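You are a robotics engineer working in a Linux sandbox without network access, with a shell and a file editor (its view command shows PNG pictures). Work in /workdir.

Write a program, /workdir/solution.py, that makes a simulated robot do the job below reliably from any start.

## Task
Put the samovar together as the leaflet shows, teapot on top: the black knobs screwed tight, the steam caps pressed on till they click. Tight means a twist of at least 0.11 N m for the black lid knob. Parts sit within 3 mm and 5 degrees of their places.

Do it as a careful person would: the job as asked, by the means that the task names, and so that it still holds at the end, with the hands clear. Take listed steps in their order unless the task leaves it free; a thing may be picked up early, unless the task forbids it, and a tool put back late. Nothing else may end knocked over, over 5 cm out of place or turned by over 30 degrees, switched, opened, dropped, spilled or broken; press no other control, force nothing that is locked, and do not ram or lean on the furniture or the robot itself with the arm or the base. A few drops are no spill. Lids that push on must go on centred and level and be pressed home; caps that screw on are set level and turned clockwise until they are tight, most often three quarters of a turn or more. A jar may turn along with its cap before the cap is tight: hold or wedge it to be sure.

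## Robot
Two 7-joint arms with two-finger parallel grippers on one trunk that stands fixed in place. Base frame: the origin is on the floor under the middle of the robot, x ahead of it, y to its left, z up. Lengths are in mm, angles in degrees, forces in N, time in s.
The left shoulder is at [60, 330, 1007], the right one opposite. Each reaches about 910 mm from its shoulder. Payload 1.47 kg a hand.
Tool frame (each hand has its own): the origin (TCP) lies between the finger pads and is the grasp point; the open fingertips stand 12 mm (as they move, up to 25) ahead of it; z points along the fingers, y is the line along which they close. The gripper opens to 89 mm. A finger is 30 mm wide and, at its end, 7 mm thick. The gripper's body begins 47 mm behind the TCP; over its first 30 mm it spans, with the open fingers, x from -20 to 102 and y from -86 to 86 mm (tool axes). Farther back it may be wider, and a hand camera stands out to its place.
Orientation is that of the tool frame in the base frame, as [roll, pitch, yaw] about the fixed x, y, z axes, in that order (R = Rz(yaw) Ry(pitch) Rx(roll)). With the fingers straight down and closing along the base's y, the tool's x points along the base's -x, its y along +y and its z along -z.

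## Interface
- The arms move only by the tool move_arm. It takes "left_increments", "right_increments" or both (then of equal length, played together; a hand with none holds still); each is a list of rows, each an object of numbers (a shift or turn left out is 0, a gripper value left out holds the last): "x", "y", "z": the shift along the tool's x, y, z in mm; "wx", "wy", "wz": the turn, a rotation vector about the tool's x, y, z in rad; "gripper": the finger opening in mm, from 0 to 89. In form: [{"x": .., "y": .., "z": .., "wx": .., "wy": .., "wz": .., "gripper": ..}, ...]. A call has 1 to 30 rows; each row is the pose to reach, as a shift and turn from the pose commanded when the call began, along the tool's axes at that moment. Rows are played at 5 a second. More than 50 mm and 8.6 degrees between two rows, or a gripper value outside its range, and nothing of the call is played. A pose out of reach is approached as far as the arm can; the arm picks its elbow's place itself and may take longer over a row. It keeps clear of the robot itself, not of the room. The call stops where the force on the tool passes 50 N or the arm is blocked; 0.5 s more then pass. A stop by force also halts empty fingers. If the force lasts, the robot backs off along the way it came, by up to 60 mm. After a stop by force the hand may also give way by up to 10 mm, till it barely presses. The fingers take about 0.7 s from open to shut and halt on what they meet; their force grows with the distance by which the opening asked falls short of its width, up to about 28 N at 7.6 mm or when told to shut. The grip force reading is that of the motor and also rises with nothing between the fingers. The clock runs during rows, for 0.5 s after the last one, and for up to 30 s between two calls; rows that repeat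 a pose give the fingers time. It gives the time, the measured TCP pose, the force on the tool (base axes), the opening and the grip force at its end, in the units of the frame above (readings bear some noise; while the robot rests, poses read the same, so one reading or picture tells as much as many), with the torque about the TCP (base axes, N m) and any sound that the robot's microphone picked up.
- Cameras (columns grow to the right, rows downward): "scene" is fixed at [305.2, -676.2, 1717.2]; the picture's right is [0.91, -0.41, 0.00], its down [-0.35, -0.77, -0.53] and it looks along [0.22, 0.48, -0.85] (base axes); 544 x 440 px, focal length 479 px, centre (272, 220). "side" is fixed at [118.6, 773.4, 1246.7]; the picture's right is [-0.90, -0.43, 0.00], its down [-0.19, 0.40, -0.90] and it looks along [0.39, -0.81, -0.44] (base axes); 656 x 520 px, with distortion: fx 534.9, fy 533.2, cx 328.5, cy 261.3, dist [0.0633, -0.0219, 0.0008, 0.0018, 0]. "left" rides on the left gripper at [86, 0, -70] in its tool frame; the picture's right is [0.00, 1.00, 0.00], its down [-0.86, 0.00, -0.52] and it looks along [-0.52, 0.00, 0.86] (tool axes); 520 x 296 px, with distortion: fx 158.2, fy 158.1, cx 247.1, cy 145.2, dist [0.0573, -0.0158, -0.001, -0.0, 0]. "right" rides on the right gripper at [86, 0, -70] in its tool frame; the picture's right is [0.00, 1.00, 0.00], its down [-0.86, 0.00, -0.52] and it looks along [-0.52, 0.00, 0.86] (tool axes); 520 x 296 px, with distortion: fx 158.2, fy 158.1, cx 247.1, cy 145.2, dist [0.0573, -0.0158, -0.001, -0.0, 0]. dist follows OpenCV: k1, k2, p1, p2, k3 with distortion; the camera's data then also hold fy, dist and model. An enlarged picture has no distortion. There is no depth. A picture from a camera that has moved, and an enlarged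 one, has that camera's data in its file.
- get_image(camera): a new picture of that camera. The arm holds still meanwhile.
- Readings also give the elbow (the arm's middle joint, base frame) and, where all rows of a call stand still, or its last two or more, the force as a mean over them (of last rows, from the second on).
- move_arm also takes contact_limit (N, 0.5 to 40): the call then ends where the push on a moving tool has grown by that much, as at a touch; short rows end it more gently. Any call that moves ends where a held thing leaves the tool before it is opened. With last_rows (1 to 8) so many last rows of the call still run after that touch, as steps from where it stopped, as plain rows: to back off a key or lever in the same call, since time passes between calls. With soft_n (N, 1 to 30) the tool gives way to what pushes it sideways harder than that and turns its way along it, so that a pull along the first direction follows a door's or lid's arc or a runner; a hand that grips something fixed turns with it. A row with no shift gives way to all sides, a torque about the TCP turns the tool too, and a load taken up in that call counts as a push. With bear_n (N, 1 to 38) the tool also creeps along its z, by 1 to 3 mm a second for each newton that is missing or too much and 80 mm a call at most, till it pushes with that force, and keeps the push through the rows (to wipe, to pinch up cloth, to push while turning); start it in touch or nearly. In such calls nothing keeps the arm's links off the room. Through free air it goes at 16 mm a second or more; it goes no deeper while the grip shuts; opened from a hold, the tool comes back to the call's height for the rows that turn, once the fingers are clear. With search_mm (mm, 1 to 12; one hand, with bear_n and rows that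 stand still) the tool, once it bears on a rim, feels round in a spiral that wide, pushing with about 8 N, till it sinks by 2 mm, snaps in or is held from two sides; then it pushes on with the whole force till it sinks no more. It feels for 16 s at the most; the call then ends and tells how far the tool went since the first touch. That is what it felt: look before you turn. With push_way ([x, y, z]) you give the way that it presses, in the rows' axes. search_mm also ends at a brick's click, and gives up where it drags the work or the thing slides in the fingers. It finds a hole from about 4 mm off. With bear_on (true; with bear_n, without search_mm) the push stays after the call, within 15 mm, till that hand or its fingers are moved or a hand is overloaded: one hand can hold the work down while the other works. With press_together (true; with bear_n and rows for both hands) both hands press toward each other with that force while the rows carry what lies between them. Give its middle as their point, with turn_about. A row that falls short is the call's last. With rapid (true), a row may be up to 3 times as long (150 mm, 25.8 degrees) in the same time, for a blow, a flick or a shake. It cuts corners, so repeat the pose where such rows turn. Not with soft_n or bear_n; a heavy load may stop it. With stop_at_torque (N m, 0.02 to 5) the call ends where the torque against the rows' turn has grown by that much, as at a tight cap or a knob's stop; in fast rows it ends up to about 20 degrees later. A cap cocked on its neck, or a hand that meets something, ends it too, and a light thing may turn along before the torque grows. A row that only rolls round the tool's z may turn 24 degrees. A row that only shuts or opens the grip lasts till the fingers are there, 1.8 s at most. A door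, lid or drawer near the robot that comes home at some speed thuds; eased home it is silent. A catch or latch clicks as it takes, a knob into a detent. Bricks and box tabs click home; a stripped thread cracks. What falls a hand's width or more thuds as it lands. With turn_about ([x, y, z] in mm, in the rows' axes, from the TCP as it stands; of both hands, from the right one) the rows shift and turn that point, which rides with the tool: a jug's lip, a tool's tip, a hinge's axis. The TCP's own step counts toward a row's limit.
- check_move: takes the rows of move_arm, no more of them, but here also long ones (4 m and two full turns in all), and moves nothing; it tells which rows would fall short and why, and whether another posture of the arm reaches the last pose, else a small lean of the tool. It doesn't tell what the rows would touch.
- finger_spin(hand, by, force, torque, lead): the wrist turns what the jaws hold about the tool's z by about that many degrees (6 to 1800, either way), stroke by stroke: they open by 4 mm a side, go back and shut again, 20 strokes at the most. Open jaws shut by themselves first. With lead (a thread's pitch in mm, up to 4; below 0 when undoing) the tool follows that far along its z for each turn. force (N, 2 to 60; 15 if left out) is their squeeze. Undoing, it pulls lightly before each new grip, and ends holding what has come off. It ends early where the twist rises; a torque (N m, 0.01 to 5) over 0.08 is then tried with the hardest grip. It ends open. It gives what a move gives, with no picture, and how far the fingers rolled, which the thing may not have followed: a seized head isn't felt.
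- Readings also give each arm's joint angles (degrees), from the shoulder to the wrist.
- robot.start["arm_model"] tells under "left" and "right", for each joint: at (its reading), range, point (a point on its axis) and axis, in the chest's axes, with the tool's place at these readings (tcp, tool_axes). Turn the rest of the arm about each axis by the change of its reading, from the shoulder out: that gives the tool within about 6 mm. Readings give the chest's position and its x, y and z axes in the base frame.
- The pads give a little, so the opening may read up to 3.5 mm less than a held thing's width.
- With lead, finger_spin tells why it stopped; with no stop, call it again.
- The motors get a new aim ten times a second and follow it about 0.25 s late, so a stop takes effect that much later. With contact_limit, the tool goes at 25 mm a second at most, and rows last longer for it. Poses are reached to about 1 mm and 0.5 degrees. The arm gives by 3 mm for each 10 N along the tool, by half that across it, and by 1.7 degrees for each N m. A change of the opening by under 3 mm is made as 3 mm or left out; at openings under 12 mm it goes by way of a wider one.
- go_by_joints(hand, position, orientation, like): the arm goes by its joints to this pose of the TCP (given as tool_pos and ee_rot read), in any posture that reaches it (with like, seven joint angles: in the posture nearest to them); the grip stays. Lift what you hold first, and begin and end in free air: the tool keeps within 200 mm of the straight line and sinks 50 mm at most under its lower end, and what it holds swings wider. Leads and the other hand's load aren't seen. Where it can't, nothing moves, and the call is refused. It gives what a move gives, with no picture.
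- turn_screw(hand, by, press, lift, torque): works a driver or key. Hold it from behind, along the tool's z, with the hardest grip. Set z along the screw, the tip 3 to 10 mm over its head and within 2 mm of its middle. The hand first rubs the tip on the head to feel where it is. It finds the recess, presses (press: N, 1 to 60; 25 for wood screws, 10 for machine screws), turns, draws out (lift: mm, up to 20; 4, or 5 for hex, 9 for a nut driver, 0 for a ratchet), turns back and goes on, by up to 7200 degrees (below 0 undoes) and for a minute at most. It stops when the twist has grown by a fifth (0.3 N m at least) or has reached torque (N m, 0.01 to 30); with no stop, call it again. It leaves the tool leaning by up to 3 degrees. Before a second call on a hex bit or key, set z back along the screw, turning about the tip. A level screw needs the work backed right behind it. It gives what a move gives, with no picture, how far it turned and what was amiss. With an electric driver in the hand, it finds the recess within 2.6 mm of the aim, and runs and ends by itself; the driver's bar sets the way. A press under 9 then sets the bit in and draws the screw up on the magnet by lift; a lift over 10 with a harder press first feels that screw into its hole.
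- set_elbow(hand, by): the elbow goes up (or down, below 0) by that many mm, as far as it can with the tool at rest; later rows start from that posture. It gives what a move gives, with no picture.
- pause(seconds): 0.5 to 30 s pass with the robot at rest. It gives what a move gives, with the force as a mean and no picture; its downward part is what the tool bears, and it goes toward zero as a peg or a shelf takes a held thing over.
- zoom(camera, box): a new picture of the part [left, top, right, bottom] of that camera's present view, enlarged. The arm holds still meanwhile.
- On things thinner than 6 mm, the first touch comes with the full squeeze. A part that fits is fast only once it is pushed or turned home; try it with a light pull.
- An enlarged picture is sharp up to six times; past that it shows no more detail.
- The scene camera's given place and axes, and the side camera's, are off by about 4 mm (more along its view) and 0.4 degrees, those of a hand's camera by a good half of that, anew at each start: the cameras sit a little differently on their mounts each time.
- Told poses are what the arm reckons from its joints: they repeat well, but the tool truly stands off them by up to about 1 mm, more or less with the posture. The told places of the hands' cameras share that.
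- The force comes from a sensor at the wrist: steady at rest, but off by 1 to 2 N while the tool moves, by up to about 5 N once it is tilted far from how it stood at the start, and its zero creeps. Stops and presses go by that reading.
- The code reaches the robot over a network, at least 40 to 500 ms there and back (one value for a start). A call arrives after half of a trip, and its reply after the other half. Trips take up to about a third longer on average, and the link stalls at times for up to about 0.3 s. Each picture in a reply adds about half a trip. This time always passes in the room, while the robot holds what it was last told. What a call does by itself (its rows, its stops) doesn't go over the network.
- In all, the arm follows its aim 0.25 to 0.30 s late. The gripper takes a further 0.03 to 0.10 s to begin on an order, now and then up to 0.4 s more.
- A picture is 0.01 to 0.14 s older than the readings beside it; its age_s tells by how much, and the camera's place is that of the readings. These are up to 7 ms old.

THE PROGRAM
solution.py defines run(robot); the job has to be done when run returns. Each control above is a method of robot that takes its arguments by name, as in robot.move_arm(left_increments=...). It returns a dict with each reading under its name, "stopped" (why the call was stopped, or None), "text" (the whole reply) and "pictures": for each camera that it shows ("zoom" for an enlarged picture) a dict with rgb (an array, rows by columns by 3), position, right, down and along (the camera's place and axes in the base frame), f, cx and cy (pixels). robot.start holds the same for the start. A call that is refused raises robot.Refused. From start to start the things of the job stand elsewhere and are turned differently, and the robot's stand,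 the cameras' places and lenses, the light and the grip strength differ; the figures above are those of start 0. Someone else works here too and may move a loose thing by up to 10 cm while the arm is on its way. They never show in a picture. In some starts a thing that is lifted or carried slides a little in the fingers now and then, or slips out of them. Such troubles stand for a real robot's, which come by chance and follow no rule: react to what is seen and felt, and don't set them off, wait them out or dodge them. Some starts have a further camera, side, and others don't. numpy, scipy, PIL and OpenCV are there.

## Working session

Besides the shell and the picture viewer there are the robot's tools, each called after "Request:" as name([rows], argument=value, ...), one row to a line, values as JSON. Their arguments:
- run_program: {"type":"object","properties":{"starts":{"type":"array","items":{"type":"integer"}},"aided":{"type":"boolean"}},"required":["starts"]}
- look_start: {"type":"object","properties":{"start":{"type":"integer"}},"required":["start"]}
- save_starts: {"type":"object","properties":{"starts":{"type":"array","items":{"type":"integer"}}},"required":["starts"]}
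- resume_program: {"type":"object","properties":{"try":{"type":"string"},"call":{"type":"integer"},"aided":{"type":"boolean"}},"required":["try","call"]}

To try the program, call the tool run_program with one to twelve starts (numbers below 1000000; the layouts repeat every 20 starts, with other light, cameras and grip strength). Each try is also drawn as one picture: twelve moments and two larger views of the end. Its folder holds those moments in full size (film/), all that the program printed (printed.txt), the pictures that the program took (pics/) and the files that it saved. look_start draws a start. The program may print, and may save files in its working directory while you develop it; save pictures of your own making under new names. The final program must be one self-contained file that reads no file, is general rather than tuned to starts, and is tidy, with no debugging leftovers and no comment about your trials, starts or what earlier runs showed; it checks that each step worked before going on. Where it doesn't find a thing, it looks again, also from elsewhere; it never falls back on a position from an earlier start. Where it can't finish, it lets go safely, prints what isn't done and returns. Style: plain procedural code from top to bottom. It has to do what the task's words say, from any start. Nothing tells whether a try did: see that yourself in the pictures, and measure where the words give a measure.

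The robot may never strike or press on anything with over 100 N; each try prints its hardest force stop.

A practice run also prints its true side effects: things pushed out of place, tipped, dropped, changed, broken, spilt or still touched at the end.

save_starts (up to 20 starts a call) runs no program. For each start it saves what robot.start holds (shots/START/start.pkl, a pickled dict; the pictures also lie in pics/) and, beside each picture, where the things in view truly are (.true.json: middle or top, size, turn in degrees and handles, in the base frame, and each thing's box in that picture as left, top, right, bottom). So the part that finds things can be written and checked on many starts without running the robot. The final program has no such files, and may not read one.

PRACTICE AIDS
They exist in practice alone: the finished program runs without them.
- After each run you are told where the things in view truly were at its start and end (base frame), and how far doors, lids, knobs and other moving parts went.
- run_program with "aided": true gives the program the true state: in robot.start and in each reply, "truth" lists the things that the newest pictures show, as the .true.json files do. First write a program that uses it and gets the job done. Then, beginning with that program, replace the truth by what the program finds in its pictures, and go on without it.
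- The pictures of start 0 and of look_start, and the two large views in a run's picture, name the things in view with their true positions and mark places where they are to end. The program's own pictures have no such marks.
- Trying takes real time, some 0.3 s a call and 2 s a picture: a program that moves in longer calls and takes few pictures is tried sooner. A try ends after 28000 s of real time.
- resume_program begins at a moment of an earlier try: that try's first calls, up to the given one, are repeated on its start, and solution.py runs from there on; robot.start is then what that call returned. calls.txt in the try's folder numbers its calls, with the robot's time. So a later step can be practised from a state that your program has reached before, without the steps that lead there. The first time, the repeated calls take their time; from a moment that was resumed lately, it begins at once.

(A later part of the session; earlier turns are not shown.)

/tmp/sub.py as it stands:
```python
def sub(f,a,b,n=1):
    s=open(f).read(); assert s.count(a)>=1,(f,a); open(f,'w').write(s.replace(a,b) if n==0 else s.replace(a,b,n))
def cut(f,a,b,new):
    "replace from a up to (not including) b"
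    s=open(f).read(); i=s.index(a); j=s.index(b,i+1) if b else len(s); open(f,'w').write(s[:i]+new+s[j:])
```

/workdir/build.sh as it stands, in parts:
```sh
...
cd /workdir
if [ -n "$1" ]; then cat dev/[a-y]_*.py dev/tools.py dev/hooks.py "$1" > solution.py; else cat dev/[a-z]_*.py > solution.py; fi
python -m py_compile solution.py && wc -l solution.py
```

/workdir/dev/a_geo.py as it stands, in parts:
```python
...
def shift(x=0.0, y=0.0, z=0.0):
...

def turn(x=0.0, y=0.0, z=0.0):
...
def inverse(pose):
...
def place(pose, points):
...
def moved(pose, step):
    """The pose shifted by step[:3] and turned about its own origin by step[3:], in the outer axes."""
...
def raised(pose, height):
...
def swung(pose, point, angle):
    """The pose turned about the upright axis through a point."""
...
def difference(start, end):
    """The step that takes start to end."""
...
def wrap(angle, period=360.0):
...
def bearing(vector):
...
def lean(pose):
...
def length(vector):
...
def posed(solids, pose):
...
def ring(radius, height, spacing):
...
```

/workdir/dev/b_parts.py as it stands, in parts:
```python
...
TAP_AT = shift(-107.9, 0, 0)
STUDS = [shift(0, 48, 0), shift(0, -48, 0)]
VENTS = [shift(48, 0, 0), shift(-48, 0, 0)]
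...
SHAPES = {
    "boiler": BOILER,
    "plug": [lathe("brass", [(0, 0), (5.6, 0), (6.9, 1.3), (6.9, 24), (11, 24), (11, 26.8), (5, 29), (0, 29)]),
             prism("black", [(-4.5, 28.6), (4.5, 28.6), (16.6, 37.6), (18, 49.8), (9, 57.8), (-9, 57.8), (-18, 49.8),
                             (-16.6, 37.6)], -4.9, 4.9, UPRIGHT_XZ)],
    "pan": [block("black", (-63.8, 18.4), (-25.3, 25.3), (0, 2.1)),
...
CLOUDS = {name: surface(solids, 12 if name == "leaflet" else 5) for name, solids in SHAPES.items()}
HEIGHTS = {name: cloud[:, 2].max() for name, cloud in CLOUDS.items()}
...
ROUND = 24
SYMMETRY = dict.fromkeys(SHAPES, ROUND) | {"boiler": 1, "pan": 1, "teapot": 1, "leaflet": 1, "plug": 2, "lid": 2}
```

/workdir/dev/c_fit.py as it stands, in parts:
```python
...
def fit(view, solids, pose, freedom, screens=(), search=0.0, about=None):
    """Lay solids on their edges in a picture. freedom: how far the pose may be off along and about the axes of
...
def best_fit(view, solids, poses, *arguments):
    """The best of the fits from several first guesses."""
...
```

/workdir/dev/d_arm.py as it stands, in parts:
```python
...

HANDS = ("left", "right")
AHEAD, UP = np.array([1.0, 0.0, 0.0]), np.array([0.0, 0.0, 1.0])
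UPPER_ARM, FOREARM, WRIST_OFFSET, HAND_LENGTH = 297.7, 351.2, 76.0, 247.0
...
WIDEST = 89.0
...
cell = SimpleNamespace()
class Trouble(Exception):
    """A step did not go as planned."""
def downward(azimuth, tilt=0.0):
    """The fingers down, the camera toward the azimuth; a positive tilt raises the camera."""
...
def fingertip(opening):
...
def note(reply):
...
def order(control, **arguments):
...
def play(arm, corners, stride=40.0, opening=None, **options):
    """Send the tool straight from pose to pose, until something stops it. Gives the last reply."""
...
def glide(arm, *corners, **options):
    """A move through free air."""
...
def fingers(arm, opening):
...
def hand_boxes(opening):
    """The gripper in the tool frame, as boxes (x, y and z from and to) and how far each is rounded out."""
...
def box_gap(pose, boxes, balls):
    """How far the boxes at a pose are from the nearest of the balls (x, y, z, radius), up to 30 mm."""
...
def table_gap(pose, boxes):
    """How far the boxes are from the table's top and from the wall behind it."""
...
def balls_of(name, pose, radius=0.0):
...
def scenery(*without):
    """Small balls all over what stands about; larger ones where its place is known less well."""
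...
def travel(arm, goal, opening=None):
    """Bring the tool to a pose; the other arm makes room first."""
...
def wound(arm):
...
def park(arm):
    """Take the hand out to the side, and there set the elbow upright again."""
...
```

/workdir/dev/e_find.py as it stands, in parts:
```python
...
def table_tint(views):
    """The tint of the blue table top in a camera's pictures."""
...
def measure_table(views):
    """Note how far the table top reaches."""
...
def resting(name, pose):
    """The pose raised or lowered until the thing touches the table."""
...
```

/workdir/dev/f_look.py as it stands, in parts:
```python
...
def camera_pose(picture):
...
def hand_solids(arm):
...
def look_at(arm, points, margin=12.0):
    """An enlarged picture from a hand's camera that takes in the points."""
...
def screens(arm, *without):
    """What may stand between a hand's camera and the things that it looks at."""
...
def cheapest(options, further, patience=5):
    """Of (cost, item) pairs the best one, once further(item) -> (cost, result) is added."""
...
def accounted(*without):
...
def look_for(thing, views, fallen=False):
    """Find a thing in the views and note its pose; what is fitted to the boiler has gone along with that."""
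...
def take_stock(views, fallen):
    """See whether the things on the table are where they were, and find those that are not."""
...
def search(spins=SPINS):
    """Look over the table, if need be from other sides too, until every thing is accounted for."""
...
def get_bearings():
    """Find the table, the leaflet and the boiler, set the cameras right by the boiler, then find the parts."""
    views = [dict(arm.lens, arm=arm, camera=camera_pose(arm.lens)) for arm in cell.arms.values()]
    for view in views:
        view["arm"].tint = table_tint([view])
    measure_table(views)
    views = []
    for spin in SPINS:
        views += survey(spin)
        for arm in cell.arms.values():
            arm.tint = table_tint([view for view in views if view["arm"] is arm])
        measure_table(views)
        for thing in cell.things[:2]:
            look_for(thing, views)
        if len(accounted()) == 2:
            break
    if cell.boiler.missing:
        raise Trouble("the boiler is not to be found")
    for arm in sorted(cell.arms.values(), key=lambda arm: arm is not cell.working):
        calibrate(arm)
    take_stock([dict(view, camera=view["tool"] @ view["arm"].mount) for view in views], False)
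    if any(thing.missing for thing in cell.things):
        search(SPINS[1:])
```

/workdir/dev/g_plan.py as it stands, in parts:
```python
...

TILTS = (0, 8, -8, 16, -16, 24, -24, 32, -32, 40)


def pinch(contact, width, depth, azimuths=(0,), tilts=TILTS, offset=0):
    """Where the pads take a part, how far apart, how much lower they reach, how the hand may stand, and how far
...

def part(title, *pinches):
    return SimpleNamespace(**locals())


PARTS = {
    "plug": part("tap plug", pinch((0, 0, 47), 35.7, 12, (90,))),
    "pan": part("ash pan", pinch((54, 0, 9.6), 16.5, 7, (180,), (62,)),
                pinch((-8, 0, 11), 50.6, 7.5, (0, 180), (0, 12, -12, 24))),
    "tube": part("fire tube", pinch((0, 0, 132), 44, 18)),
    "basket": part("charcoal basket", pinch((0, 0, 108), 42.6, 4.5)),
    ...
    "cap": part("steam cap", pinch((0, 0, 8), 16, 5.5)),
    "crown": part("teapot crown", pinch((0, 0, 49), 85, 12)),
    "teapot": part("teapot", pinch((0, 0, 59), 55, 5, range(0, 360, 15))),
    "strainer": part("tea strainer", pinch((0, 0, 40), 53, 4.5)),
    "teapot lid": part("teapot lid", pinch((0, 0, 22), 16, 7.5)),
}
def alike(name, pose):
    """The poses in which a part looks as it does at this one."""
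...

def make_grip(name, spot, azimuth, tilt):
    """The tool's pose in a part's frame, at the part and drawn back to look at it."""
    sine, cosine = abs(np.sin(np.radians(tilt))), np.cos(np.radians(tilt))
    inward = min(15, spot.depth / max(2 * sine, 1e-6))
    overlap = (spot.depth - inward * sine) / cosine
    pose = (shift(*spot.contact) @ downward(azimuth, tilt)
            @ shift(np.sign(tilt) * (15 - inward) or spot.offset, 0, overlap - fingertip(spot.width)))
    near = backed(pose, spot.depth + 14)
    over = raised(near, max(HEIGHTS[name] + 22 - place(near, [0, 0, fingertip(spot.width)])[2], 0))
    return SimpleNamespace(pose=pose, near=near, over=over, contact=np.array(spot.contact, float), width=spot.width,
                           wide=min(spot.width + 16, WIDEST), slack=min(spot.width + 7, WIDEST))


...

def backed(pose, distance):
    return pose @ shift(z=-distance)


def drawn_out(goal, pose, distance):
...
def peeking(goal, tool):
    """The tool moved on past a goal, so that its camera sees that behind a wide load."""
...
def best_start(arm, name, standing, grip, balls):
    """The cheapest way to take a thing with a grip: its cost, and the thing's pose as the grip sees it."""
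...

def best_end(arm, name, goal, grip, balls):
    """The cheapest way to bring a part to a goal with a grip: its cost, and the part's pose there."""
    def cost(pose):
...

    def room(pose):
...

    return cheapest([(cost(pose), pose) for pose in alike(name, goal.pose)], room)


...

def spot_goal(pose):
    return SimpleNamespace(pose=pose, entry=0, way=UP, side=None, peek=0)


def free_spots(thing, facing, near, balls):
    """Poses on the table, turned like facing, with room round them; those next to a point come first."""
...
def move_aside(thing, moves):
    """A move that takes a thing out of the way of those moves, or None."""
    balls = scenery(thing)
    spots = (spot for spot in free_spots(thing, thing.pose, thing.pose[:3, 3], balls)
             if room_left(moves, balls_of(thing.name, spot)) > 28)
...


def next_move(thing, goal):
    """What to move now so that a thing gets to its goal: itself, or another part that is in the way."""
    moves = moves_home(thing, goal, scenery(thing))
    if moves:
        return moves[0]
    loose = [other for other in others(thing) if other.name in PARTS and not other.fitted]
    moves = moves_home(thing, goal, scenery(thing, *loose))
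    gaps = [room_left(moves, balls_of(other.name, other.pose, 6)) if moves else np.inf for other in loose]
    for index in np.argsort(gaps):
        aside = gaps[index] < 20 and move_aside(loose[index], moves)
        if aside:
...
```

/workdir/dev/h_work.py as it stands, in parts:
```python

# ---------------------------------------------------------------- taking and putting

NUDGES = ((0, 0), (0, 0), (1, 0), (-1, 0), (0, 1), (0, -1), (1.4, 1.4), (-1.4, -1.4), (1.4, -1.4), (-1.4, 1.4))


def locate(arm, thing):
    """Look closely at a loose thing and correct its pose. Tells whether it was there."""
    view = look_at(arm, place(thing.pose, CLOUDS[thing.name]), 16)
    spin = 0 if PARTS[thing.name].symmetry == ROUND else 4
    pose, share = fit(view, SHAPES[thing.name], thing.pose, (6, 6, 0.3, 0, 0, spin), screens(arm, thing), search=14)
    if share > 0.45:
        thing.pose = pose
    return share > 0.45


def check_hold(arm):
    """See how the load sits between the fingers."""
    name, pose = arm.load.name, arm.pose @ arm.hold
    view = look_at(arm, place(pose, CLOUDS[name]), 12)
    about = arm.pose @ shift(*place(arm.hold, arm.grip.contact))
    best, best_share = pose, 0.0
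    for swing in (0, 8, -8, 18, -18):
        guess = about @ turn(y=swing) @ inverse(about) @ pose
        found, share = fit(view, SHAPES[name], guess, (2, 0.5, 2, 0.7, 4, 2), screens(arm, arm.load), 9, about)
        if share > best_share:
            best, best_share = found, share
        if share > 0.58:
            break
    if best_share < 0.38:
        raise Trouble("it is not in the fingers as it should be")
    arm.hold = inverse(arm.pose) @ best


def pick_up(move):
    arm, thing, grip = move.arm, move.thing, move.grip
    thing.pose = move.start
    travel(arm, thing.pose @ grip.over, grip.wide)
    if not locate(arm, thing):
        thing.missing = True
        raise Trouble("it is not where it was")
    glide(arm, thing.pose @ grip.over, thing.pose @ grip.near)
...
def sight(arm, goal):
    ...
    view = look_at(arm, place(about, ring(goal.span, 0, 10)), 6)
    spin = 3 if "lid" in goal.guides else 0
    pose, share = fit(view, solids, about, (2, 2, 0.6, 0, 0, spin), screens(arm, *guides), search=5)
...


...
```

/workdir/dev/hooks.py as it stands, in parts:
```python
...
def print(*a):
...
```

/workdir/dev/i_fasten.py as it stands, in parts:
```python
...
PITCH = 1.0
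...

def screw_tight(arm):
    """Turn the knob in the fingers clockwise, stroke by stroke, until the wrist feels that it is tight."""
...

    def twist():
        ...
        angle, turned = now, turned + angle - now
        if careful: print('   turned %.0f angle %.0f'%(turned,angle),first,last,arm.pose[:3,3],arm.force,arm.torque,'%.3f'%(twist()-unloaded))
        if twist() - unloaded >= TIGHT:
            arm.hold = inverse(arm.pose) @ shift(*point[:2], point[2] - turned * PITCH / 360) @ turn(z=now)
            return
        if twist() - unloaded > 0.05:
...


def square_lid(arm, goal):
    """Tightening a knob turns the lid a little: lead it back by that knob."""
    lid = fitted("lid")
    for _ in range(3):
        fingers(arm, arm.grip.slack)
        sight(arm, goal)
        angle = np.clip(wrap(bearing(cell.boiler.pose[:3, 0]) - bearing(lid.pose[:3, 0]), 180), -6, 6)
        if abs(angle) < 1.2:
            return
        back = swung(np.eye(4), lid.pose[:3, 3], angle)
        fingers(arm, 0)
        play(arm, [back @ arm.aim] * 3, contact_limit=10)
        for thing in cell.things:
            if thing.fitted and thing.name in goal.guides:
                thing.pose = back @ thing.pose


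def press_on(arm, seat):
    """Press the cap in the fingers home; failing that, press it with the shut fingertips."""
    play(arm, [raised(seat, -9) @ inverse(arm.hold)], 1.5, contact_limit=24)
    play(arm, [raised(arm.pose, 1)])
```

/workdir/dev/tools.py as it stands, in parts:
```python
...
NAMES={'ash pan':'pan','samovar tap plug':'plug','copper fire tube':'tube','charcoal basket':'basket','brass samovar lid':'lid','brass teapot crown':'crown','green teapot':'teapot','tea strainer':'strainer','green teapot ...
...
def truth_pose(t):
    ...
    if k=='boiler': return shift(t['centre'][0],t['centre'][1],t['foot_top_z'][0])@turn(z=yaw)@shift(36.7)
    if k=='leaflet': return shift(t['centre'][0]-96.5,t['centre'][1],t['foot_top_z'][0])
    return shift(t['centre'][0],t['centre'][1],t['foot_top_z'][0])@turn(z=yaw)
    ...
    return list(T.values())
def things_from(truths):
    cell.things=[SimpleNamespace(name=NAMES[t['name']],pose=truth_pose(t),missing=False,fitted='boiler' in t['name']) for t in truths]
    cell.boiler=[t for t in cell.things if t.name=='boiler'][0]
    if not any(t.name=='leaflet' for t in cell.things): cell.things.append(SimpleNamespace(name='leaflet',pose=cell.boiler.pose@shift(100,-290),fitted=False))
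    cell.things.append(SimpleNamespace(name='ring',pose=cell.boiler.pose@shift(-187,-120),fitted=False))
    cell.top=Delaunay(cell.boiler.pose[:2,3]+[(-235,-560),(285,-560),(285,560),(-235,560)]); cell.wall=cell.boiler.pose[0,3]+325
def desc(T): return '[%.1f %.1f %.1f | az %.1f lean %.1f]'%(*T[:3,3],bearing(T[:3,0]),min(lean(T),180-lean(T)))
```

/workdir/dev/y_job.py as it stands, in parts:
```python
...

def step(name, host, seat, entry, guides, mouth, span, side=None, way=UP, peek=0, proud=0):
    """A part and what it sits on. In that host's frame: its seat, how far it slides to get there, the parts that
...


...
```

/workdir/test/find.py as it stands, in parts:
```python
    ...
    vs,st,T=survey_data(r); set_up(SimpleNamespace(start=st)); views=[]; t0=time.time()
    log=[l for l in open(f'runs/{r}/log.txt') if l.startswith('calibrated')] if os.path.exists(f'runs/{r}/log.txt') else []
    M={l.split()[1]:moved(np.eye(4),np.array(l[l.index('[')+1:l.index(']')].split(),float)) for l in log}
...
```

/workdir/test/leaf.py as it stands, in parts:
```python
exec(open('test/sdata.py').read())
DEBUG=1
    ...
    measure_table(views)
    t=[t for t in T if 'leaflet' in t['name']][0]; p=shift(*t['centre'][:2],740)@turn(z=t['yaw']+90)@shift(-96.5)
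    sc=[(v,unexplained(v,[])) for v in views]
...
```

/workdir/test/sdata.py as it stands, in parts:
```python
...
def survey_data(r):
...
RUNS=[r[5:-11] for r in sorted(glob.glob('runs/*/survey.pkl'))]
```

```bash
cd /workdir; export OMP_NUM_THREADS=1
python - <<'E'
exec(open('/tmp/sub.py').read())
f='dev/g_plan.py'
sub(f,'''TILTS = (0, 8, -8, 16, -16, 24, -24, 32, -32, 40)
''','''TILTS = (0, 8, -8, 16, -16, 24, -24, 32, -32, 40)
STEEPEST = 61
''')
sub(f,'''def part(title, *pinches):
''','''def part(title, *pinches):
    """The last of the pinches also serves to stand the part up when it has fallen over."""
''')
sub(f,'pinch((0, 0, 132), 44, 18))','pinch((0, 0, 132), 44, 18), pinch((0, 0, 110), 44, 0, tilts=()))')
sub(f,'pinch((0, 0, 49), 85, 12))','pinch((0, 0, 49), 85, 12), pinch((0, 0, 12), 52, 0, tilts=()))')
sub(f,'pinch((0, 0, 22), 16, 7.5))','pinch((0, 0, 22), 16, 7.5), pinch((0, 0, 8), 53, 0, tilts=()))')
cut(f,'def make_grip(','def backed(','''def make_grip(spot, pose, back, rise):
    """The tool's pose in a part's frame: at the part, drawn back from it, and raised to look at it."""
    near = backed(pose, back)
    over = raised(near, max(rise - place(near, [0, 0, fingertip(spot.width)])[2], 0)) if rise else backed(near, 20)
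    return SimpleNamespace(pose=pose, near=near, over=over, contact=np.array(spot.contact, float), width=spot.width,
                           wide=min(spot.width + 16, WIDEST), slack=min(spot.width + 7, WIDEST))


def keeps_off(name, grip):
    """Whether only the pads touch the part."""
    return all(box_gap(grip.pose, hand_boxes(grip.width + slack), balls_of(name, np.eye(4))) > gap
               for slack, gap in ((6, 1.5), (16, 3)))


def grips(name):
    """The ways to hold an upright part, each with its cost."""
    for spot in PARTS[name].pinches:
        for tilt, azimuth in product(spot.tilts, spot.azimuths):
            sine, cosine = abs(np.sin(np.radians(tilt))), np.cos(np.radians(tilt))
            inward = min(15, spot.depth / max(2 * sine, 1e-6))
            along, overlap = np.sign(tilt) * (15 - inward) or spot.offset, (spot.depth - inward * sine) / cosine
            pose = shift(*spot.contact) @ downward(azimuth, tilt) @ shift(along, 0, overlap - fingertip(spot.width))
            grip = make_grip(spot, pose, spot.depth + 14, HEIGHTS[name] + 22)
            if keeps_off(name, grip):
                yield abs(tilt) / 5, grip


def slanted_grips(name, tilt, roll=0):
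    """The ways to hold a fallen part with the tool at an angle to its axis, each with its cost."""
    spot = PARTS[name].pinches[-1]
    for azimuth, along, overlap in product(spot.azimuths, (0, 5, 10, -5, -10), (12, 7, 4, 2.5)):
        pose = shift(*spot.contact) @ downward(azimuth, tilt) @ turn(z=roll)
        grip = make_grip(spot, pose @ shift(-along, 0, overlap - fingertip(spot.width)), spot.width / 2 + 26, None)
        if keeps_off(name, grip):
            yield abs(along) / 3 + 24 / overlap, grip


''')
sub(f,'''def best_end(arm, name, goal, grip, balls):
    """The cheapest way to bring a part to a goal with a grip: its cost, and the part's pose there."""''','''def best_end(arm, name, goal, poses, grip, balls):
    """Of a part's poses at a goal the cheapest to bring it to with a grip, after its cost."""''')
sub(f,'for pose in alike(name, goal.pose)], room)','for pose in poses], room)')
sub(f,'best_end(arm, name, goal, grip, balls)\n            if','best_end(arm, name, goal, alike(name, goal.pose), grip, balls)\n            if')
sub(f,'''def spot_goal(pose):
    return SimpleNamespace(pose=pose, entry=0, way=UP, side=None, peek=0)''','''def spot_goal(pose, side=None):
    return SimpleNamespace(host=None, pose=pose, entry=0, way=UP, side=side, peek=0)''')
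sub(f,'''def next_move(thing, goal):
    """What to move now so that a thing gets to its goal: itself, or another part that is in the way."""
''','''def turning_move(arm, thing, grip, tilt, balls):
    """A move that takes a fallen part with a grip and puts it down with the tool at a tilt, after its cost."""
    cost, start = best_start(arm, thing.name, thing.pose, grip, balls)
    if start is None:
        return np.inf, None
    heading, poses = bearing(start[:3, 3] - arm.shoulder), []
    handy = place(shift(*arm.shoulder) @ turn(z=heading), (430, 0, 0))
    for spot, azimuth in product(islice(free_spots(thing, np.eye(4), handy, balls), 30), range(0, 360, 30)):
        pose = downward(azimuth, tilt) @ inverse(grip.pose)
        pose = resting(thing.name, spot @ shift(*-place(pose, CLOUDS[thing.name].mean(0))) @ pose)
        drop = max(2 - table_gap(pose @ grip.pose, hand_boxes(grip.slack)), 0)
        if drop < 14:
            poses.append(raised(pose, drop))
    goal = spot_goal(None, None if tilt else heading + 90)
    more, end = best_end(arm, thing.name, goal, poses, grip, balls)
    if end is None:
        return np.inf, None
    drop = end[2, 3] - resting(thing.name, end)[2, 3]
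    return cost + more + drop, SimpleNamespace(arm=arm, thing=thing, grip=grip, goal=goal, start=start, end=end)


def righting(thing):
    """A move that stands a fallen part up. Failing that, one that lays it on its side or in a handier place."""
    cloud, slope, balls = CLOUDS[thing.name], lean(thing.pose), scenery(thing)
    steady = 0.6 * bearing([cloud[:, 2].mean(), cloud[cloud[:, 2] < 1, 0].max()])
    options = [(90 + cost, (grip, 0)) for roll in (0, 180) for cost, grip in slanted_grips(thing.name, slope, roll)]
    for tilt in slope + np.array([-34, -29, -22, -12, 0, 15]):
        left = max(tilt - STEEPEST, 0)
        if left < steady or slope > 120:
            penalty = 12 * left / steady if left < steady else 40 + abs(left - 90) / 3
            options += [(penalty + cost, (grip, tilt - left)) for cost, grip in slanted_grips(thing.name, tilt)]
    options = [(cost, (arm, thing, *choice, balls)) for cost, choice in options for arm in cell.arms.values()]
    move = cheapest(options, lambda arguments: turning_move(*arguments))[1]
    if move is None:
        raise Trouble("it has fallen over, and no hand can take it as it lies")
    return move


def next_move(thing, goal):
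    """What to move now so that a thing gets to its goal: itself, or another part that is in the way."""
    if lean(thing.pose) > 10:
        return righting(thing)
''')
sub(f,'aside = gaps[index] < 20 and move_aside(loose[index], moves)','aside = gaps[index] < 20 and move_aside(loose[index], moves)')
sub(f,'''    balls = scenery(thing)
    spots = (spot''','''    if lean(thing.pose) > 10:
        return righting(thing)
    balls = scenery(thing)
    spots = (spot''')

open('dev/h_work.py','w').write('''

# ---------------------------------------------------------------- taking and putting

NUDGES = ((0, 0), (0, 0), (0, 1), (0, -1), (1, 0), (-1, 0), (1.4, 1.4), (-1.4, -1.4), (1.4, -1.4), (-1.4, 1.4))


def spin_freedom(thing):
    return 0 if SYMMETRY[thing.name] == ROUND and lean(thing.pose) < 10 else 4


def locate(arm, thing):
    """Look closely at a thing that is about to be taken and correct its pose. Tells whether it was there."""
    view = look_at(arm, place(thing.pose, CLOUDS[thing.name]), 16)
    freedom = (2, 2, 4, 2, 2) if thing.seated else (6, 6, 0.3, 0, 0)
    pose, share = fit(view, SHAPES[thing.name], thing.pose, (*freedom, spin_freedom(thing)), screens(arm, thing), 14)
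    there = share > (0.55 if thing.seated else 0.45)
    if there:
        thing.pose = pose
    return there


def check_hold(arm):
    """See how the load sits between the fingers. Tells whether it could be made out there."""
    name, pose = arm.load.name, arm.pose @ arm.hold
    view = look_at(arm, place(pose, CLOUDS[name]), 12)
    about = arm.pose @ shift(*place(arm.hold, arm.grip.contact))
    best, best_share = pose, 0.38
    for swing in (0, 8, -8, 18, -18):
        guess = about @ turn(y=swing) @ inverse(about) @ pose
        found, share = fit(view, SHAPES[name], guess, (2, 0.5, 2, 0.7, 4, 2), screens(arm, arm.load), 9, about)
        if share > best_share:
            best, best_share = found, share
        if share > 0.58:
            break
    arm.hold = inverse(arm.pose) @ best
    return best is not pose


def confirm_hold(arm):
    if not check_hold(arm):
        raise Trouble("it is not in the fingers as it should be")


def take(move):
    """Go to a thing and close the fingers on it."""
    def give_up(reason):
        arm.shunned.append(arm.aim)
        thing.missing, thing.seated = True, False
        raise Trouble(reason)

    arm, thing, grip = move.arm, move.thing, move.grip
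    thing.pose, arm.grip = move.end if thing.seated else move.start, grip
    if wound(arm):
        park(arm)
    travel(arm, thing.pose @ grip.over, grip.wide)
    if not locate(arm, thing):
        give_up("it is not where it was")
    arm.way_out = [thing.pose @ grip.near, thing.pose @ grip.over]
    glide(arm, *arm.way_out[::-1])
    if play(arm, [thing.pose @ grip.pose] * 2, contact_limit=3)["stopped"]:
        give_up("the fingers met something")
    fingers(arm, 0)
    if not -5 < arm.opening - grip.width < 2:
        give_up("the fingers did not close on it")
    arm.hold = inverse(arm.pose) @ thing.pose
    arm.hold[1, 3] -= place(arm.hold, grip.contact)[1]


def lift(arm, thing, offset):
    arm.load, thing.seated, arm.way_out = thing, False, [shift(*offset) @ arm.aim]
    glide(arm, *arm.way_out)
    confirm_hold(arm)


def let_go(arm):
    """Open the fingers and draw the hand back."""
    if arm.load:
        arm.load.pose, arm.load = arm.pose @ arm.hold, None
    arm.way_out = [backed(arm.aim, length(arm.grip.near[:3, 3] - arm.grip.pose[:3, 3]) + 25)]
    fingers(arm, arm.grip.slack)
    glide(arm, *arm.way_out)


def set_down(arm, pose):
    """Put the load on the table."""
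    thing = arm.load
    travel(arm, raised(pose, 22) @ inverse(arm.hold))
    check_hold(arm)
    glide(arm, raised(pose, 10) @ inverse(arm.hold))
    play(arm, [raised(pose, -8) @ inverse(arm.hold)], 5, contact_limit=2)
    let_go(arm)
    upright = shift(*thing.pose[:3, 3]) @ turn(z=bearing(thing.pose[:3, 0]))
    thing.pose = resting(thing.name, upright if lean(thing.pose) < 20 else thing.pose)


def sight(arm, goal):
    """Look at the parts that are to take the load and correct their poses. Gives the correction."""
    guides = [thing for thing in cell.things if thing.fitted and thing.name in goal.guides]
    about = shift(*goal.mouth)
    solids = [item for thing in guides for item in posed(SHAPES[thing.name], inverse(about) @ thing.pose)]
    view = look_at(arm, place(about, ring(goal.span, 0, 10)), 6)
    spin = 3 if goal.host == "lid" and "lid" in goal.guides else 1 if goal.name == "pan" else 0
    poses = [about @ turn(z=angle) for angle in ((0, -2.5, 2.5, -5) if spin > 1 else (0,))]
    pose, share = best_fit(view, solids, poses, (2, 2, 0.6, 0, 0, spin), screens(arm, *guides), 5)
    if share < 0.35:
        raise Trouble("the samovar is not where it was")
    drift = pose @ inverse(about)
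    for thing in [thing for thing in cell.things if thing.fitted] if goal.host == "boiler" else guides:
        if thing in guides or "boiler" in goal.guides:
            thing.pose = raised(drift @ thing.pose, goal.mouth[2] - pose[2, 3])
    goal.mouth = np.r_[pose[:2, 3], goal.mouth[2]]
    return drift


def slide_home(arm, goal, seat):
    """Line the load up before its seat and slide it in; where it catches, look again and try a little to the side.
    Gives the seat as it was seen."""
    def tool(distance, aside=(0, 0)):
        across = np.column_stack([AHEAD, np.cross(goal.way, AHEAD)]) @ aside
        return shift(*across) @ drawn_out(goal, seat, distance) @ inverse(arm.hold)

    def shortfall():
        return ((arm.pose @ arm.hold)[:3, 3] - seat[:3, 3]) @ goal.way

    height, cell.heard = seat[2, 3], ""
    travel(arm, peeking(goal, tool(goal.entry + 15)))
    for nudge in NUDGES:
        seat = sight(arm, goal) @ raised(seat, height - seat[2, 3])
        if goal.peek:
            glide(arm, tool(goal.entry + 15))
        confirm_hold(arm)
        arm.way_out = [tool(goal.entry + 15, nudge)]
        glide(arm, tool(goal.entry + 8, nudge), tool(goal.entry + 3, nudge))
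        for force in (4, 8):
            play(arm, [tool(-goal.beyond, nudge)], 8, contact_limit=force)
            if arm.opening < 3:
                raise Trouble("it left the fingers")
            if not -1.5 < shortfall() < goal.near:
                check_hold(arm)
            if shortfall() < goal.near or "snap" in cell.heard:
                return seat
            if shortfall() > goal.entry - 4:
                break
        clear = drawn_out(goal, arm.aim, goal.entry + 15 - shortfall())
        glide(arm, clear, peeking(goal, clear))
    raise Trouble("it does not slide home")


def seen_pose(arm, thing):
    """How a part that has been let go sits in its seat."""
    view = look_at(arm, place(thing.pose, CLOUDS[thing.name]))
    freedom = (2, 2, 1.5, 1, 1, spin_freedom(thing))
    pose, share = fit(view, SHAPES[thing.name], thing.pose, freedom, screens(arm, thing), 5)
    if share < 0.4:
        raise Trouble("it is not to be seen in its seat")
    return pose


def inspect(arm, thing):
    error = difference(thing.pose, seen_pose(arm, thing))
    if length(error[:2]) > 3.5 or abs(error[2]) > 2.5 or length(error[3:]) > 4:
        raise Trouble("it does not sit right")
    thing.pose = moved(thing.pose, error * [1, 1, 0, 0, 0, 1])
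''')
sub('dev/h_work.py','''    for thing in [thing for thing in cell.things if thing.fitted] if goal.host == "boiler" else guides:
        if thing in guides or "boiler" in goal.guides:
''','''    for thing in cell.things:
        if thing.fitted and (thing.name in goal.guides or "boiler" in goal.guides):
''')
sub('dev/h_work.py','spin = 3 if goal.host == "lid" and "lid" in goal.guides else','spin = 3 if "lid" in goal.guides else')

f='dev/i_fasten.py'
sub(f,'def screw_tight(arm):','def screw_tight(arm):')
sub(f,'''        if careful: print('   turned %.0f angle %.0f'%(turned,angle),first,last,arm.pose[:3,3],arm.force,arm.torque,'%.3f'%(twist()-unloaded))
''','')
sub(f,'''            arm.hold = inverse(arm.pose) @ shift(*point[:2], point[2] - turned * PITCH / 360) @ turn(z=now)
''','')
cut(f,'def square_lid(',None,'''def square_lid(arm, goal):
    """Tightening a knob turns the lid a little: lead it back by that knob."""
    lid = fitted("lid")
    for _ in range(4):
        fingers(arm, arm.grip.slack)
        sight(arm, goal)
        angle = np.clip(wrap(bearing(cell.boiler.pose[:3, 0]) - bearing(lid.pose[:3, 0]), 180), -6, 6)
        if abs(angle) < 1.2:
            return
        back = swung(np.eye(4), lid.pose[:3, 3], angle)
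        fingers(arm, 0)
        play(arm, [back @ arm.aim] * 3, contact_limit=10)
        for thing in cell.things:
            if thing.fitted and thing.name in goal.guides:
                thing.pose = back @ thing.pose


def fasten_knob(arm, knob, goal):
    screw_tight(arm)
    knob.fitted = True
    try:
        square_lid(arm, goal)
    finally:
        knob.fitted = False


def fasten_cap(arm, cap, goal):
    """Press the cap in the fingers until it clicks; failing that, press it with the shut fingertips."""
    for depth in (9, 14):
        if "snap" not in cell.heard:
            play(arm, [raised(cap.pose, -depth) @ inverse(arm.hold)], 1.5, contact_limit=24)
            play(arm, [raised(arm.pose, 1)])
    if "snap" not in cell.heard:
        let_go(arm)
        top = place(cap.pose, (0, 0, HEIGHTS["cap"]))
        touch = shift(*top - place(arm.aim, (0, 0, fingertip(0)))) @ arm.aim
        glide(arm, raised(touch, 16), opening=0)
        play(arm, [raised(touch, -12)], 2, contact_limit=26)
        glide(arm, raised(touch, 8))
    if "snap" not in cell.heard and seen_pose(arm, cap)[2, 3] > cap.pose[2, 3] + 1.5:
        raise Trouble("it does not click")


def fasten_pan(arm, pan, goal):
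    """The boiler gives way easily: let the pan settle, see how far it really is in, and push it on."""
    for _ in range(4):
        fingers(arm, arm.grip.slack)
        sight(arm, goal)
        pan.pose = goal_of(goal.step).pose
        short = (seen_pose(arm, pan)[:3, 3] - pan.pose[:3, 3]) @ goal.way
        if short < 1:
            return
        fingers(arm, 0)
        play(arm, [drawn_out(goal, arm.aim, -short - 1.5)] * 2, contact_limit=5)
''')

f='dev/y_job.py'
cut(f,'def step(',None,'''def step(name, host, seat, entry, guides, mouth, span, side=None, way=UP, peek=0, near=4, beyond=6, fasten=None):
    """A part and what it sits on. In that host's frame: its seat, how far it slides to get there, the parts that
    lead it in, where and how widely to look at those, the side for the camera and the way back out. Then how far
    to move on to see past it, how near to its seat it has to slide, how far past that to aim, and its fastening."""
    return SimpleNamespace(**locals())


ON_LID, CHIMNEY = ("lid", "knob", "cap"), ("tube", "basket")
LEAFLET = [
    step("plug", "boiler", TAP_AT @ shift(z=75.6) @ turn(z=90), 24, ("boiler",), (-108, 0, 95), 30, side=180),
    step("pan", "boiler", shift(0, -34.4, 13.2) @ turn(z=-90), 84, ("boiler",), (0, -53, 22), 40, way=(0, -1, 0),
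         near=8, beyond=1, fasten=fasten_pan),
    step("tube", "boiler", shift(z=70), 105, ("boiler",), (0, 0, 140), 50),
    step("basket", "tube", shift(z=45), 100, ("tube",), (0, 0, 145), 30),
    step("lid", "boiler", shift(z=168), 59, CHIMNEY, (0, 0, 227), 28, peek=75, near=3),
    *[step("knob", "lid", stud @ shift(z=10.5), 11, ON_LID, (0, 0, 15), 66, bearing(stud[:2, 3]), near=7,
           fasten=fasten_knob) for stud in STUDS],
    *[step("cap", "lid", vent @ shift(z=10.5), 9, ON_LID, (0, 0, 15), 66, bearing(vent[:2, 3]), near=7,
           fasten=fasten_cap) for vent in VENTS],
    step("crown", "lid", shift(z=30), 29, CHIMNEY, (0, 0, 55), 28, peek=35),
    step("teapot", "crown", shift(z=36) @ turn(z=90), 14, ("crown",), (0, 0, 45), 45),
    step("strainer", "teapot", shift(z=29), 34, ("teapot",), (0, 0, 55), 42),
    step("teapot lid", "strainer", shift(z=37), 7, ("teapot", "strainer"), (0, 0, 35), 42, near=3.5),
]
# The order in which things are looked for: those that are easy to tell apart come first.
THINGS = ("leaflet", "boiler", "lid", "teapot", "tube", "crown", "pan", "basket", "strainer", "teapot lid", "ring",
          "plug", "knob", "knob", "cap", "cap")
MISHAPS = 6


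def fitted(name):
    return next(thing for thing in cell.things if thing.name == name and thing.fitted)


def loose(name):
    """A part of that name that is still to be fitted; upright ones first."""
    parts = [thing for thing in accounted() if thing.name == name and not thing.fitted]
    if not parts:
        raise Trouble("it is not to be found")
    return min(parts, key=lambda thing: lean(thing.pose) > 10)


def goal_of(task):
    """A step in the base frame."""
    host = fitted(task.host).pose
    goal = SimpleNamespace(step=task, **vars(task))
    goal.pose, goal.mouth, goal.way = host @ task.seat, place(host, task.mouth), host[:3, :3] @ task.way
    if task.name == "lid":
        goal.pose[:2, 3] = goal.mouth[:2] = fitted("tube").pose[:2, 3]
    if task.name == "teapot":
        goal.pose[:3, :3] = (cell.boiler.pose @ task.seat)[:3, :3]
    if task.side is not None:
        goal.side = task.side + bearing(host[:3, 0])
    return goal


def relay(move):
    """Take a part from one place on the table to another."""
    arm, thing = move.arm, move.thing
    take(move)
    lift(arm, thing, 30 * UP)
    set_down(arm, move.end)
    if lean(move.start) > 10:
        examine(thing, True)


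def mount_part(move):
    """Put a part in its seat, fasten it and check it. One that is there already is fastened or seated anew."""
    arm, thing, goal = move.arm, move.thing, move.goal
    take(move)
    if not (thing.seated and goal.fasten):
        lift(arm, thing, goal.way * (goal.entry + 15) if thing.seated else 30 * UP)
        seat = slide_home(arm, goal, move.end)
        move.end = raised(seat, move.end[2, 3] - seat[2, 3])
    thing.pose, thing.seated, arm.load, arm.way_out = move.end, True, None, [backed(arm.aim, 40)]
    if goal.fasten:
        goal.fasten(arm, thing, goal)
    let_go(arm)
    inspect(arm, thing)
    thing.fitted = True


def free_hand(move):
    """Back the working hand out of where it is, put back what it still holds, and park it."""
    arm = cell.working
    if arm is None:
        return
    order("pause", seconds=1)
    if arm.load and arm.opening < 3:
        arm.load.missing, arm.load = True, None
    if arm.way_out:
        if not arm.load and 3 < arm.opening < arm.grip.slack - 2:
            fingers(arm, arm.grip.slack)
        if play(arm, arm.way_out, contact_limit=12)["stopped"] and arm.load:
            arm.load.seated = True
            let_go(arm)
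    if arm.load:
        set_down(arm, move.start)
    park(arm)


def recover(move):
    """After a mishap see where everything is now. A part that is nowhere on the table may be in its seat."""
    free_hand(move)
    if not (move and move.thing.seated):
        search()
    if move and move.thing.missing and move.goal.host:
        move.thing.missing, move.thing.seated = False, True


def do_step(task):
    """Bring a part to its place, through whatever goes wrong on the way. Tells whether it got there."""
    move, mishaps, upset = None, 0, False
    for _ in range(3 * MISHAPS):
        try:
            if upset:
                recover(move)
                upset = False
            if not (move and move.thing.seated):
                move = next_move(loose(task.name), goal_of(task))
            if move.goal.host:
                mount_part(move)
                return True
            relay(move)
        except Trouble as trouble:
            print(f"Trouble with the {PARTS[task.name].title}: {trouble}")
            mishaps, upset = mishaps + 1, True
            if mishaps > MISHAPS:
                break
    give_up(move)
    return False


def give_up(move):
    """Put down what is held; where that fails, lower it until it touches something and let go there."""
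    try:
        free_hand(move)
    except Trouble:
        arm = cell.working
        if arm.load:
            play(arm, [raised(arm.pose, cell.table - arm.pose[2, 3])], contact_limit=3)
            let_go(arm)


def set_up(robot):
    start = robot.start
    cell.robot, cell.working, cell.table, cell.heard = robot, None, TABLE_HEIGHT, ""
    cell.things = [SimpleNamespace(name=name, pose=None, missing=True, seated=False, fitted=name == "boiler")
                   for name in THINGS]
    cell.boiler = fitted("boiler")
    cell.arms = {hand: SimpleNamespace(hand=hand, side=side, load=None, way_out=None, shunned=[])
                 for hand, side in (("left", 1), ("right", -1))}
    note(start)
    for hand, arm in cell.arms.items():
        arm.shoulder = np.array(start["chest position"]) + start["arm_model"][hand]["point"][0]
        arm.aim, arm.lens = arm.pose, start["pictures"][hand]
        arm.mount = inverse(arm.pose) @ camera_pose(arm.lens)


def assemble(robot):
    set_up(robot)
    left = list(LEAFLET)
    try:
        get_bearings()
        while left and do_step(left[0]):
            left.pop(0)
        if cell.working:
            park(cell.working)
    except Trouble as trouble:
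        print(f"Trouble: {trouble}")
    if left:
        print("Not done: " + ", ".join(PARTS[task.name].title for task in left))
    else:
        print("Done: the samovar is put together.")
''')
sub('dev/d_arm.py','HANDS = ("left", "right")\n','TABLE_HEIGHT = 740.0\n')
sub('dev/f_look.py','''    measure_table(views)
    views = []
''','''    measure_table(views)
    park(cell.arms["left"])
    views = []
''')
sub('dev/h_work.py','def give_up(reason):','def miss(reason):'); sub('dev/h_work.py','give_up(','miss(',0)
sub('dev/g_plan.py','loose = [other','movable = [other'); sub('dev/g_plan.py','*loose','*movable'); sub('dev/g_plan.py','in loose]','in movable]'); sub('dev/g_plan.py','loose[index]','movable[index]')

f='dev/tools.py'
cut(f,'def things_from(','def desc(','''def things_from(truths):
    cell.things=[SimpleNamespace(name=NAMES[t['name']],pose=truth_pose(t),missing=False,seated=False,fitted='boiler' in t['name']) for t in truths if t['name'] in NAMES]
    cell.boiler=[t for t in cell.things if t.name=='boiler'][0]
    if not any(t.name=='leaflet' for t in cell.things): cell.things.append(SimpleNamespace(name='leaflet',pose=cell.boiler.pose@shift(100,-290),fitted=False,missing=False,seated=False))
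    cell.things.append(SimpleNamespace(name='ring',pose=cell.boiler.pose@shift(-194,-140),fitted=False,missing=False,seated=False))
    cell.top=cell.boiler.pose[:2,3]+np.array([(-270,-598),(317,597)])
''')
sub(f,"shift(t['centre'][0]-96.5,t['centre'][1],t['foot_top_z'][0])","shift(*t['centre'][:2],740)@turn(z=t['yaw']+90)@shift(-96.5)")
E
cat > test/sfind.py <<'E'
exec(open('test/sdata.py').read())
for r in RUNS:
    if sys.argv[1:] and not any(a in r for a in sys.argv[1:]): continue
    vs,st,T=survey_data(r); set_up(SimpleNamespace(start=st)); t0=time.time()
    log=[l for l in open(f'runs/{r}/log.txt') if l.startswith('calibrated')] if os.path.exists(f'runs/{r}/log.txt') else []
    M={l.split()[1]:np.array(l[l.index('[')+1:l.index(']')].split(),float) for l in log}
    views=[]
    for v in vs:
        arm=cell.arms[v[1]]; arm.pose=v[2]; views.append(dict(v[0],arm=arm,tool=v[2],hand=hand_solids(arm)))
    for arm in cell.arms.values(): arm.tint=table_tint([v for v in views if v['arm'] is arm])
    measure_table(views)
    for th in cell.things[:2]: look_for(th,views)
    for h in M: cell.arms[h].mount=moved(cell.arms[h].mount,M[h])
    examine=lambda *a:None
    take_stock([dict(v,camera=v['tool']@v['arm'].mount) for v in views],False)
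    out=[]
    for th in cell.things:
        if th.missing: out.append(th.name+':NONE'); continue
        c=[truth_pose(t) for t in T if NAMES[t['name']]==th.name]; p=th.pose
        if not c: continue
        q=min(c,key=lambda q:length(q[:3,3]-p[:3,3])); e=length(q[:3,3]-p[:3,3]); a=wrap(bearing(p[:3,0])-bearing(q[:3,0]),360/SYMMETRY[th.name])
        out.append(th.name[:3]+'%.0f'%e+('/%.0f'%a if SYMMETRY[th.name]<ROUND else ''))
    print(r[4:],' '.join(out),'%.0fs'%(time.time()-t0),flush=True)
E
(python test/sfind.py 017 018_start21 018_start22 018_start23 018_start24 018_start25 > /tmp/a.txt 2>&1 & python test/sfind.py 018_start26 018_start27 018_start29 018_start3 > /tmp/b.txt 2>&1; wait); cat /tmp/a.txt /tmp/b.txt | cut -c1-200
(python test/plan.py 0 1 2 3 4 5 6 7 8 9 > /tmp/a.txt 2>&1 & python test/plan.py 10 11 12 13 14 15 16 17 18 19 > /tmp/b.txt 2>&1; wait); cat /tmp/a.txt /tmp/b.txt | sed 's/teapot lid/tl/; s/teapot/tp/; s/strainer/st/; s/basket/ba/; s/crown/cr/; s/knob/k/g; s/cap/c/g; s/tube/tu/; s/unseen/?/g' | cut -c1-200
```

```text
start1 lea2/-0 boi2/1 lid2/-0 tea3/1 tub2 cro1 pan4/-2 bas2 str3 tea3 plu2/-0 kno3 kno4 cap2 cap1 18s
start21 lea3/0 boi1/0 lid1/-0 tea1/0 tub1 cro1 pan1/-0 bas1 str0 tea0 plu1/1 kno1 kno1 cap1 cap2 20s
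start22 lea2/-0 boi3/1 lid3/-2 tea1/1 tub4 cro2 pan2/0 bas1 str2 tea3 plu1/-5 kno3 kno6 cap1 cap4 20s
start23 lea5/0 boi1/-0 lid0/1 tea2/1 tub1 cro1 pan1/0 bas1 str2 tea1 plu2/0 kno1 kno0 cap1 cap0 21s
start24 lea10/-1 boi1/-1 lid0/0 tea1/-0 tub1 cro0 pan1/0 bas0 str1 tea0 plu1/1 kno1 kno0 cap0 cap1 26s
start25 lea6/-0 boi2/1 lid1/0 tea0/-0 tub1 cro1 pan0/0 bas0 str0 tea1 plu0/7 kno2 kno0 cap1 cap1 21s
start26 lea6/0 boi3/-1 lid1/3 tea1/-1 tub0 cro1 pan1/-1 bas0 str1 tea2 plu2/-3 kno1 kno1 cap1 cap1 21s
start27 lea3/1 boi0/1 lid1/0 tea1/-1 tub1 cro1 pan1/-0 bas1 str0 tea1 plu1/-4 kno1 kno1 cap1 cap0 19s
start29 lea6/0 boi1/-1 lid1/-0 tea1/1 tub1 cro0 pan1/-0 bas1 str1 tea1 plu0/2 kno1 kno1 cap1 cap0 19s
start30 lea13/-0 boi3/-3 lid0/0 tea1/0 tub1 cro0 pan1/0 bas0 str0 tea0 plu0/-1 kno0 kno0 cap1 cap0 23s
start31 lea18/-0 boi2/1 lid1/-0 tea1/1 tub1 cro1 pan0/1 bas0 str0 tea0 plu1/-0 kno0 kno0 cap1 cap1 22s
start33 lea10/-2 boi2/1 lid1/0 tea1/-1 tub1 cro0 pan1/-0 bas1 str1 tea1 plu1/-4 kno1 kno1 cap2 cap0 21s
0 [644.7 -60. ] plug:l0 pan:r-12->0,-168 pan:r62 tu:l32 ba:l40 lid:r24 k:r8 k:r-8 c:l24 c:l-8 cr:l24 tp:r16 st:r8 tl:r24 28s
1 [544.7 -60. ] plug:r-8 tp:r0->-138,-313 pan:r-12->0,-168 pan:r62 tu:l16 ba:l8 lid:r0 k:r0 k:r0 c:l16 c:l-8 cr:l8 teapot:r0 st:r8 tl:r-16 45s
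2 [494.7  40. ] plug:r0 pan:r0->-80,-428 pan:r62 tu:l-8 ba:l8 lid:l0 k:l-8 k:l-8 c:l-8 c:l-8 cr:l0 tp:l0 st:r8 tl:l0 41s
3 [494.7 -60. ] plug:r0 pan:r12->0,-208 pan:r62 tu:l8 ba:l8 lid:l0 k:l-8 k:l8 c:l8 c:l-8 cr:l0 tp:r8 st:r-8 tl:r-8 42s
4 [544.7  90. ] plug:r0 pan:r-12->0,-168 pan:r62 tu:l0 ba:l8 lid:l0 k:l0 k:l0 c:l-8 c:l-8 cr:l0 tp:r16 st:l8 tl:l-24 39s
5 [544.7 -10. ] plug:l0 st:r0->-103,-441 pan:r62 tu:l8 ba:l-8 lid:r0 k:l0 k:l8 c:l16 c:l-16 cr:l0 tp:r8 strainer:r8 tl:r-16 38s
6 [544.7  40. ] plug:r0 pan:r-12->40,-148 pan:r62 tu:l0 ba:l8 lid:l0 k:l0 k:l0 c:l0 c:l-8 cr:l0 tp:r8 st:r8 tl:l8 34s
7 [444.7 -10. ] plug:r-8 tl:r-8->-88,-204 pan:r-12->0,-168 pan:r62 tu:l0 ba:l8 lid:r0 k:l0 k:l0 c:r-8 c:l-16 cr:l-8 tp:r-8 st:l8 teapot lid:r-8 43s
8 [544.7 -10. ] plug:l0 st:r0->-63,-439 pan:r62 tu:l8 ba:l16 lid:r0 k:r8 k:l8 c:l8 c:l-16 cr:l0 tp:r8 strainer:r8 tl:r8 38s
9 [ 594.7 -110. ] plug:r0 tp:r0->-136,-341 pan:r62 tu:l24 ba:r24 lid:r0 k:l-8 k:r-8 c:r16 c:l-8 cr:l24 teapot:r8 st:r8 tl:r-16 36s
10 [494.7 -60. ] plug:l0 pan:r-12->20,-168 pan:r62 tu:l8 ba:l8 lid:l0 k:l0 k:l8 c:r-8 c:l-8 cr:l0 tp:r0 st:r-8 tl:r0 39s
11 [444.7 -60. ] plug:l-8 pan:r-12->0,-168 pan:r62 tu:l0 ba:r8 lid:l-8 k:l-8 k:l0 c:l0 c:l-8 cr:l0 tp:r0 st:r8 tl:r-8 42s
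12 [444.7 -10. ] plug:r0 pan:r-12->0,-168 pan:r62 tu:l-8 ba:l-8 lid:l0 k:l-8 k:l-16 c:r-8 c:l-8 cr:l0 tp:l0 st:r8 tl:r0 42s
13 [594.7  40. ] plug:l0 pan:r12->-120,-428 pan:r62 tu:l32 ba:l16 lid:l0 k:l0 k:l8 c:l8 c:l-8 cr:l16 tp:l8 st:r8 tl:l16 37s
14 [594.7 -60. ] plug:l8 tl:r0->-108,-136 pan:r24->20,-188 pan:r62 tu:r16 ba:l24 lid:r0 k:l-8 k:l8 c:l16 c:l-8 cr:l16 tp:r8 st:r8 teapot lid:r16 36s
15 [494.7 -60. ] plug:l0 pan:r-12->0,-168 pan:r62 tu:l8 ba:r8 lid:l0 k:l-32 k:l8 c:r-8 c:l-8 cr:l0 tp:r8 st:r-8 tl:r0 39s
16 [594.7 -60. ] plug:r0 pan:r24->-220,-8 pan:r62 tu:r8 ba:r24 lid:l16 k:l-8 k:r0 c:r8 c:l-8 cr:l16 tp:r8 st:r8 tl:r16 33s
17 [444.7  40. ] plug:l0 pan:r-12->40,-148 pan:r62 tu:l0 ba:l8 lid:l-8 k:r0 k:r-8 c:l-8 c:r-8 cr:l0 tp:l0 st:r8 tl:r8 41s
18 [544.7  90. ] plug:r0 pan:r24->-220,-8 pan:r62 tu:l24 ba:l8 lid:l0 k:l0 k:l-8 c:l-8 c:l-8 cr:l0 tp:l0 st:r8 tl:l-8 38s
19 [544.7  40. ] plug:r0 tp:r0->-143,-361 pan:r0->0,-168 pan:r62 tu:l0 ba:l8 lid:l0 k:r8 k:l0 c:l0 c:l-8 cr:l0 teapot:r16 st:r8 tl:r16 45s
```

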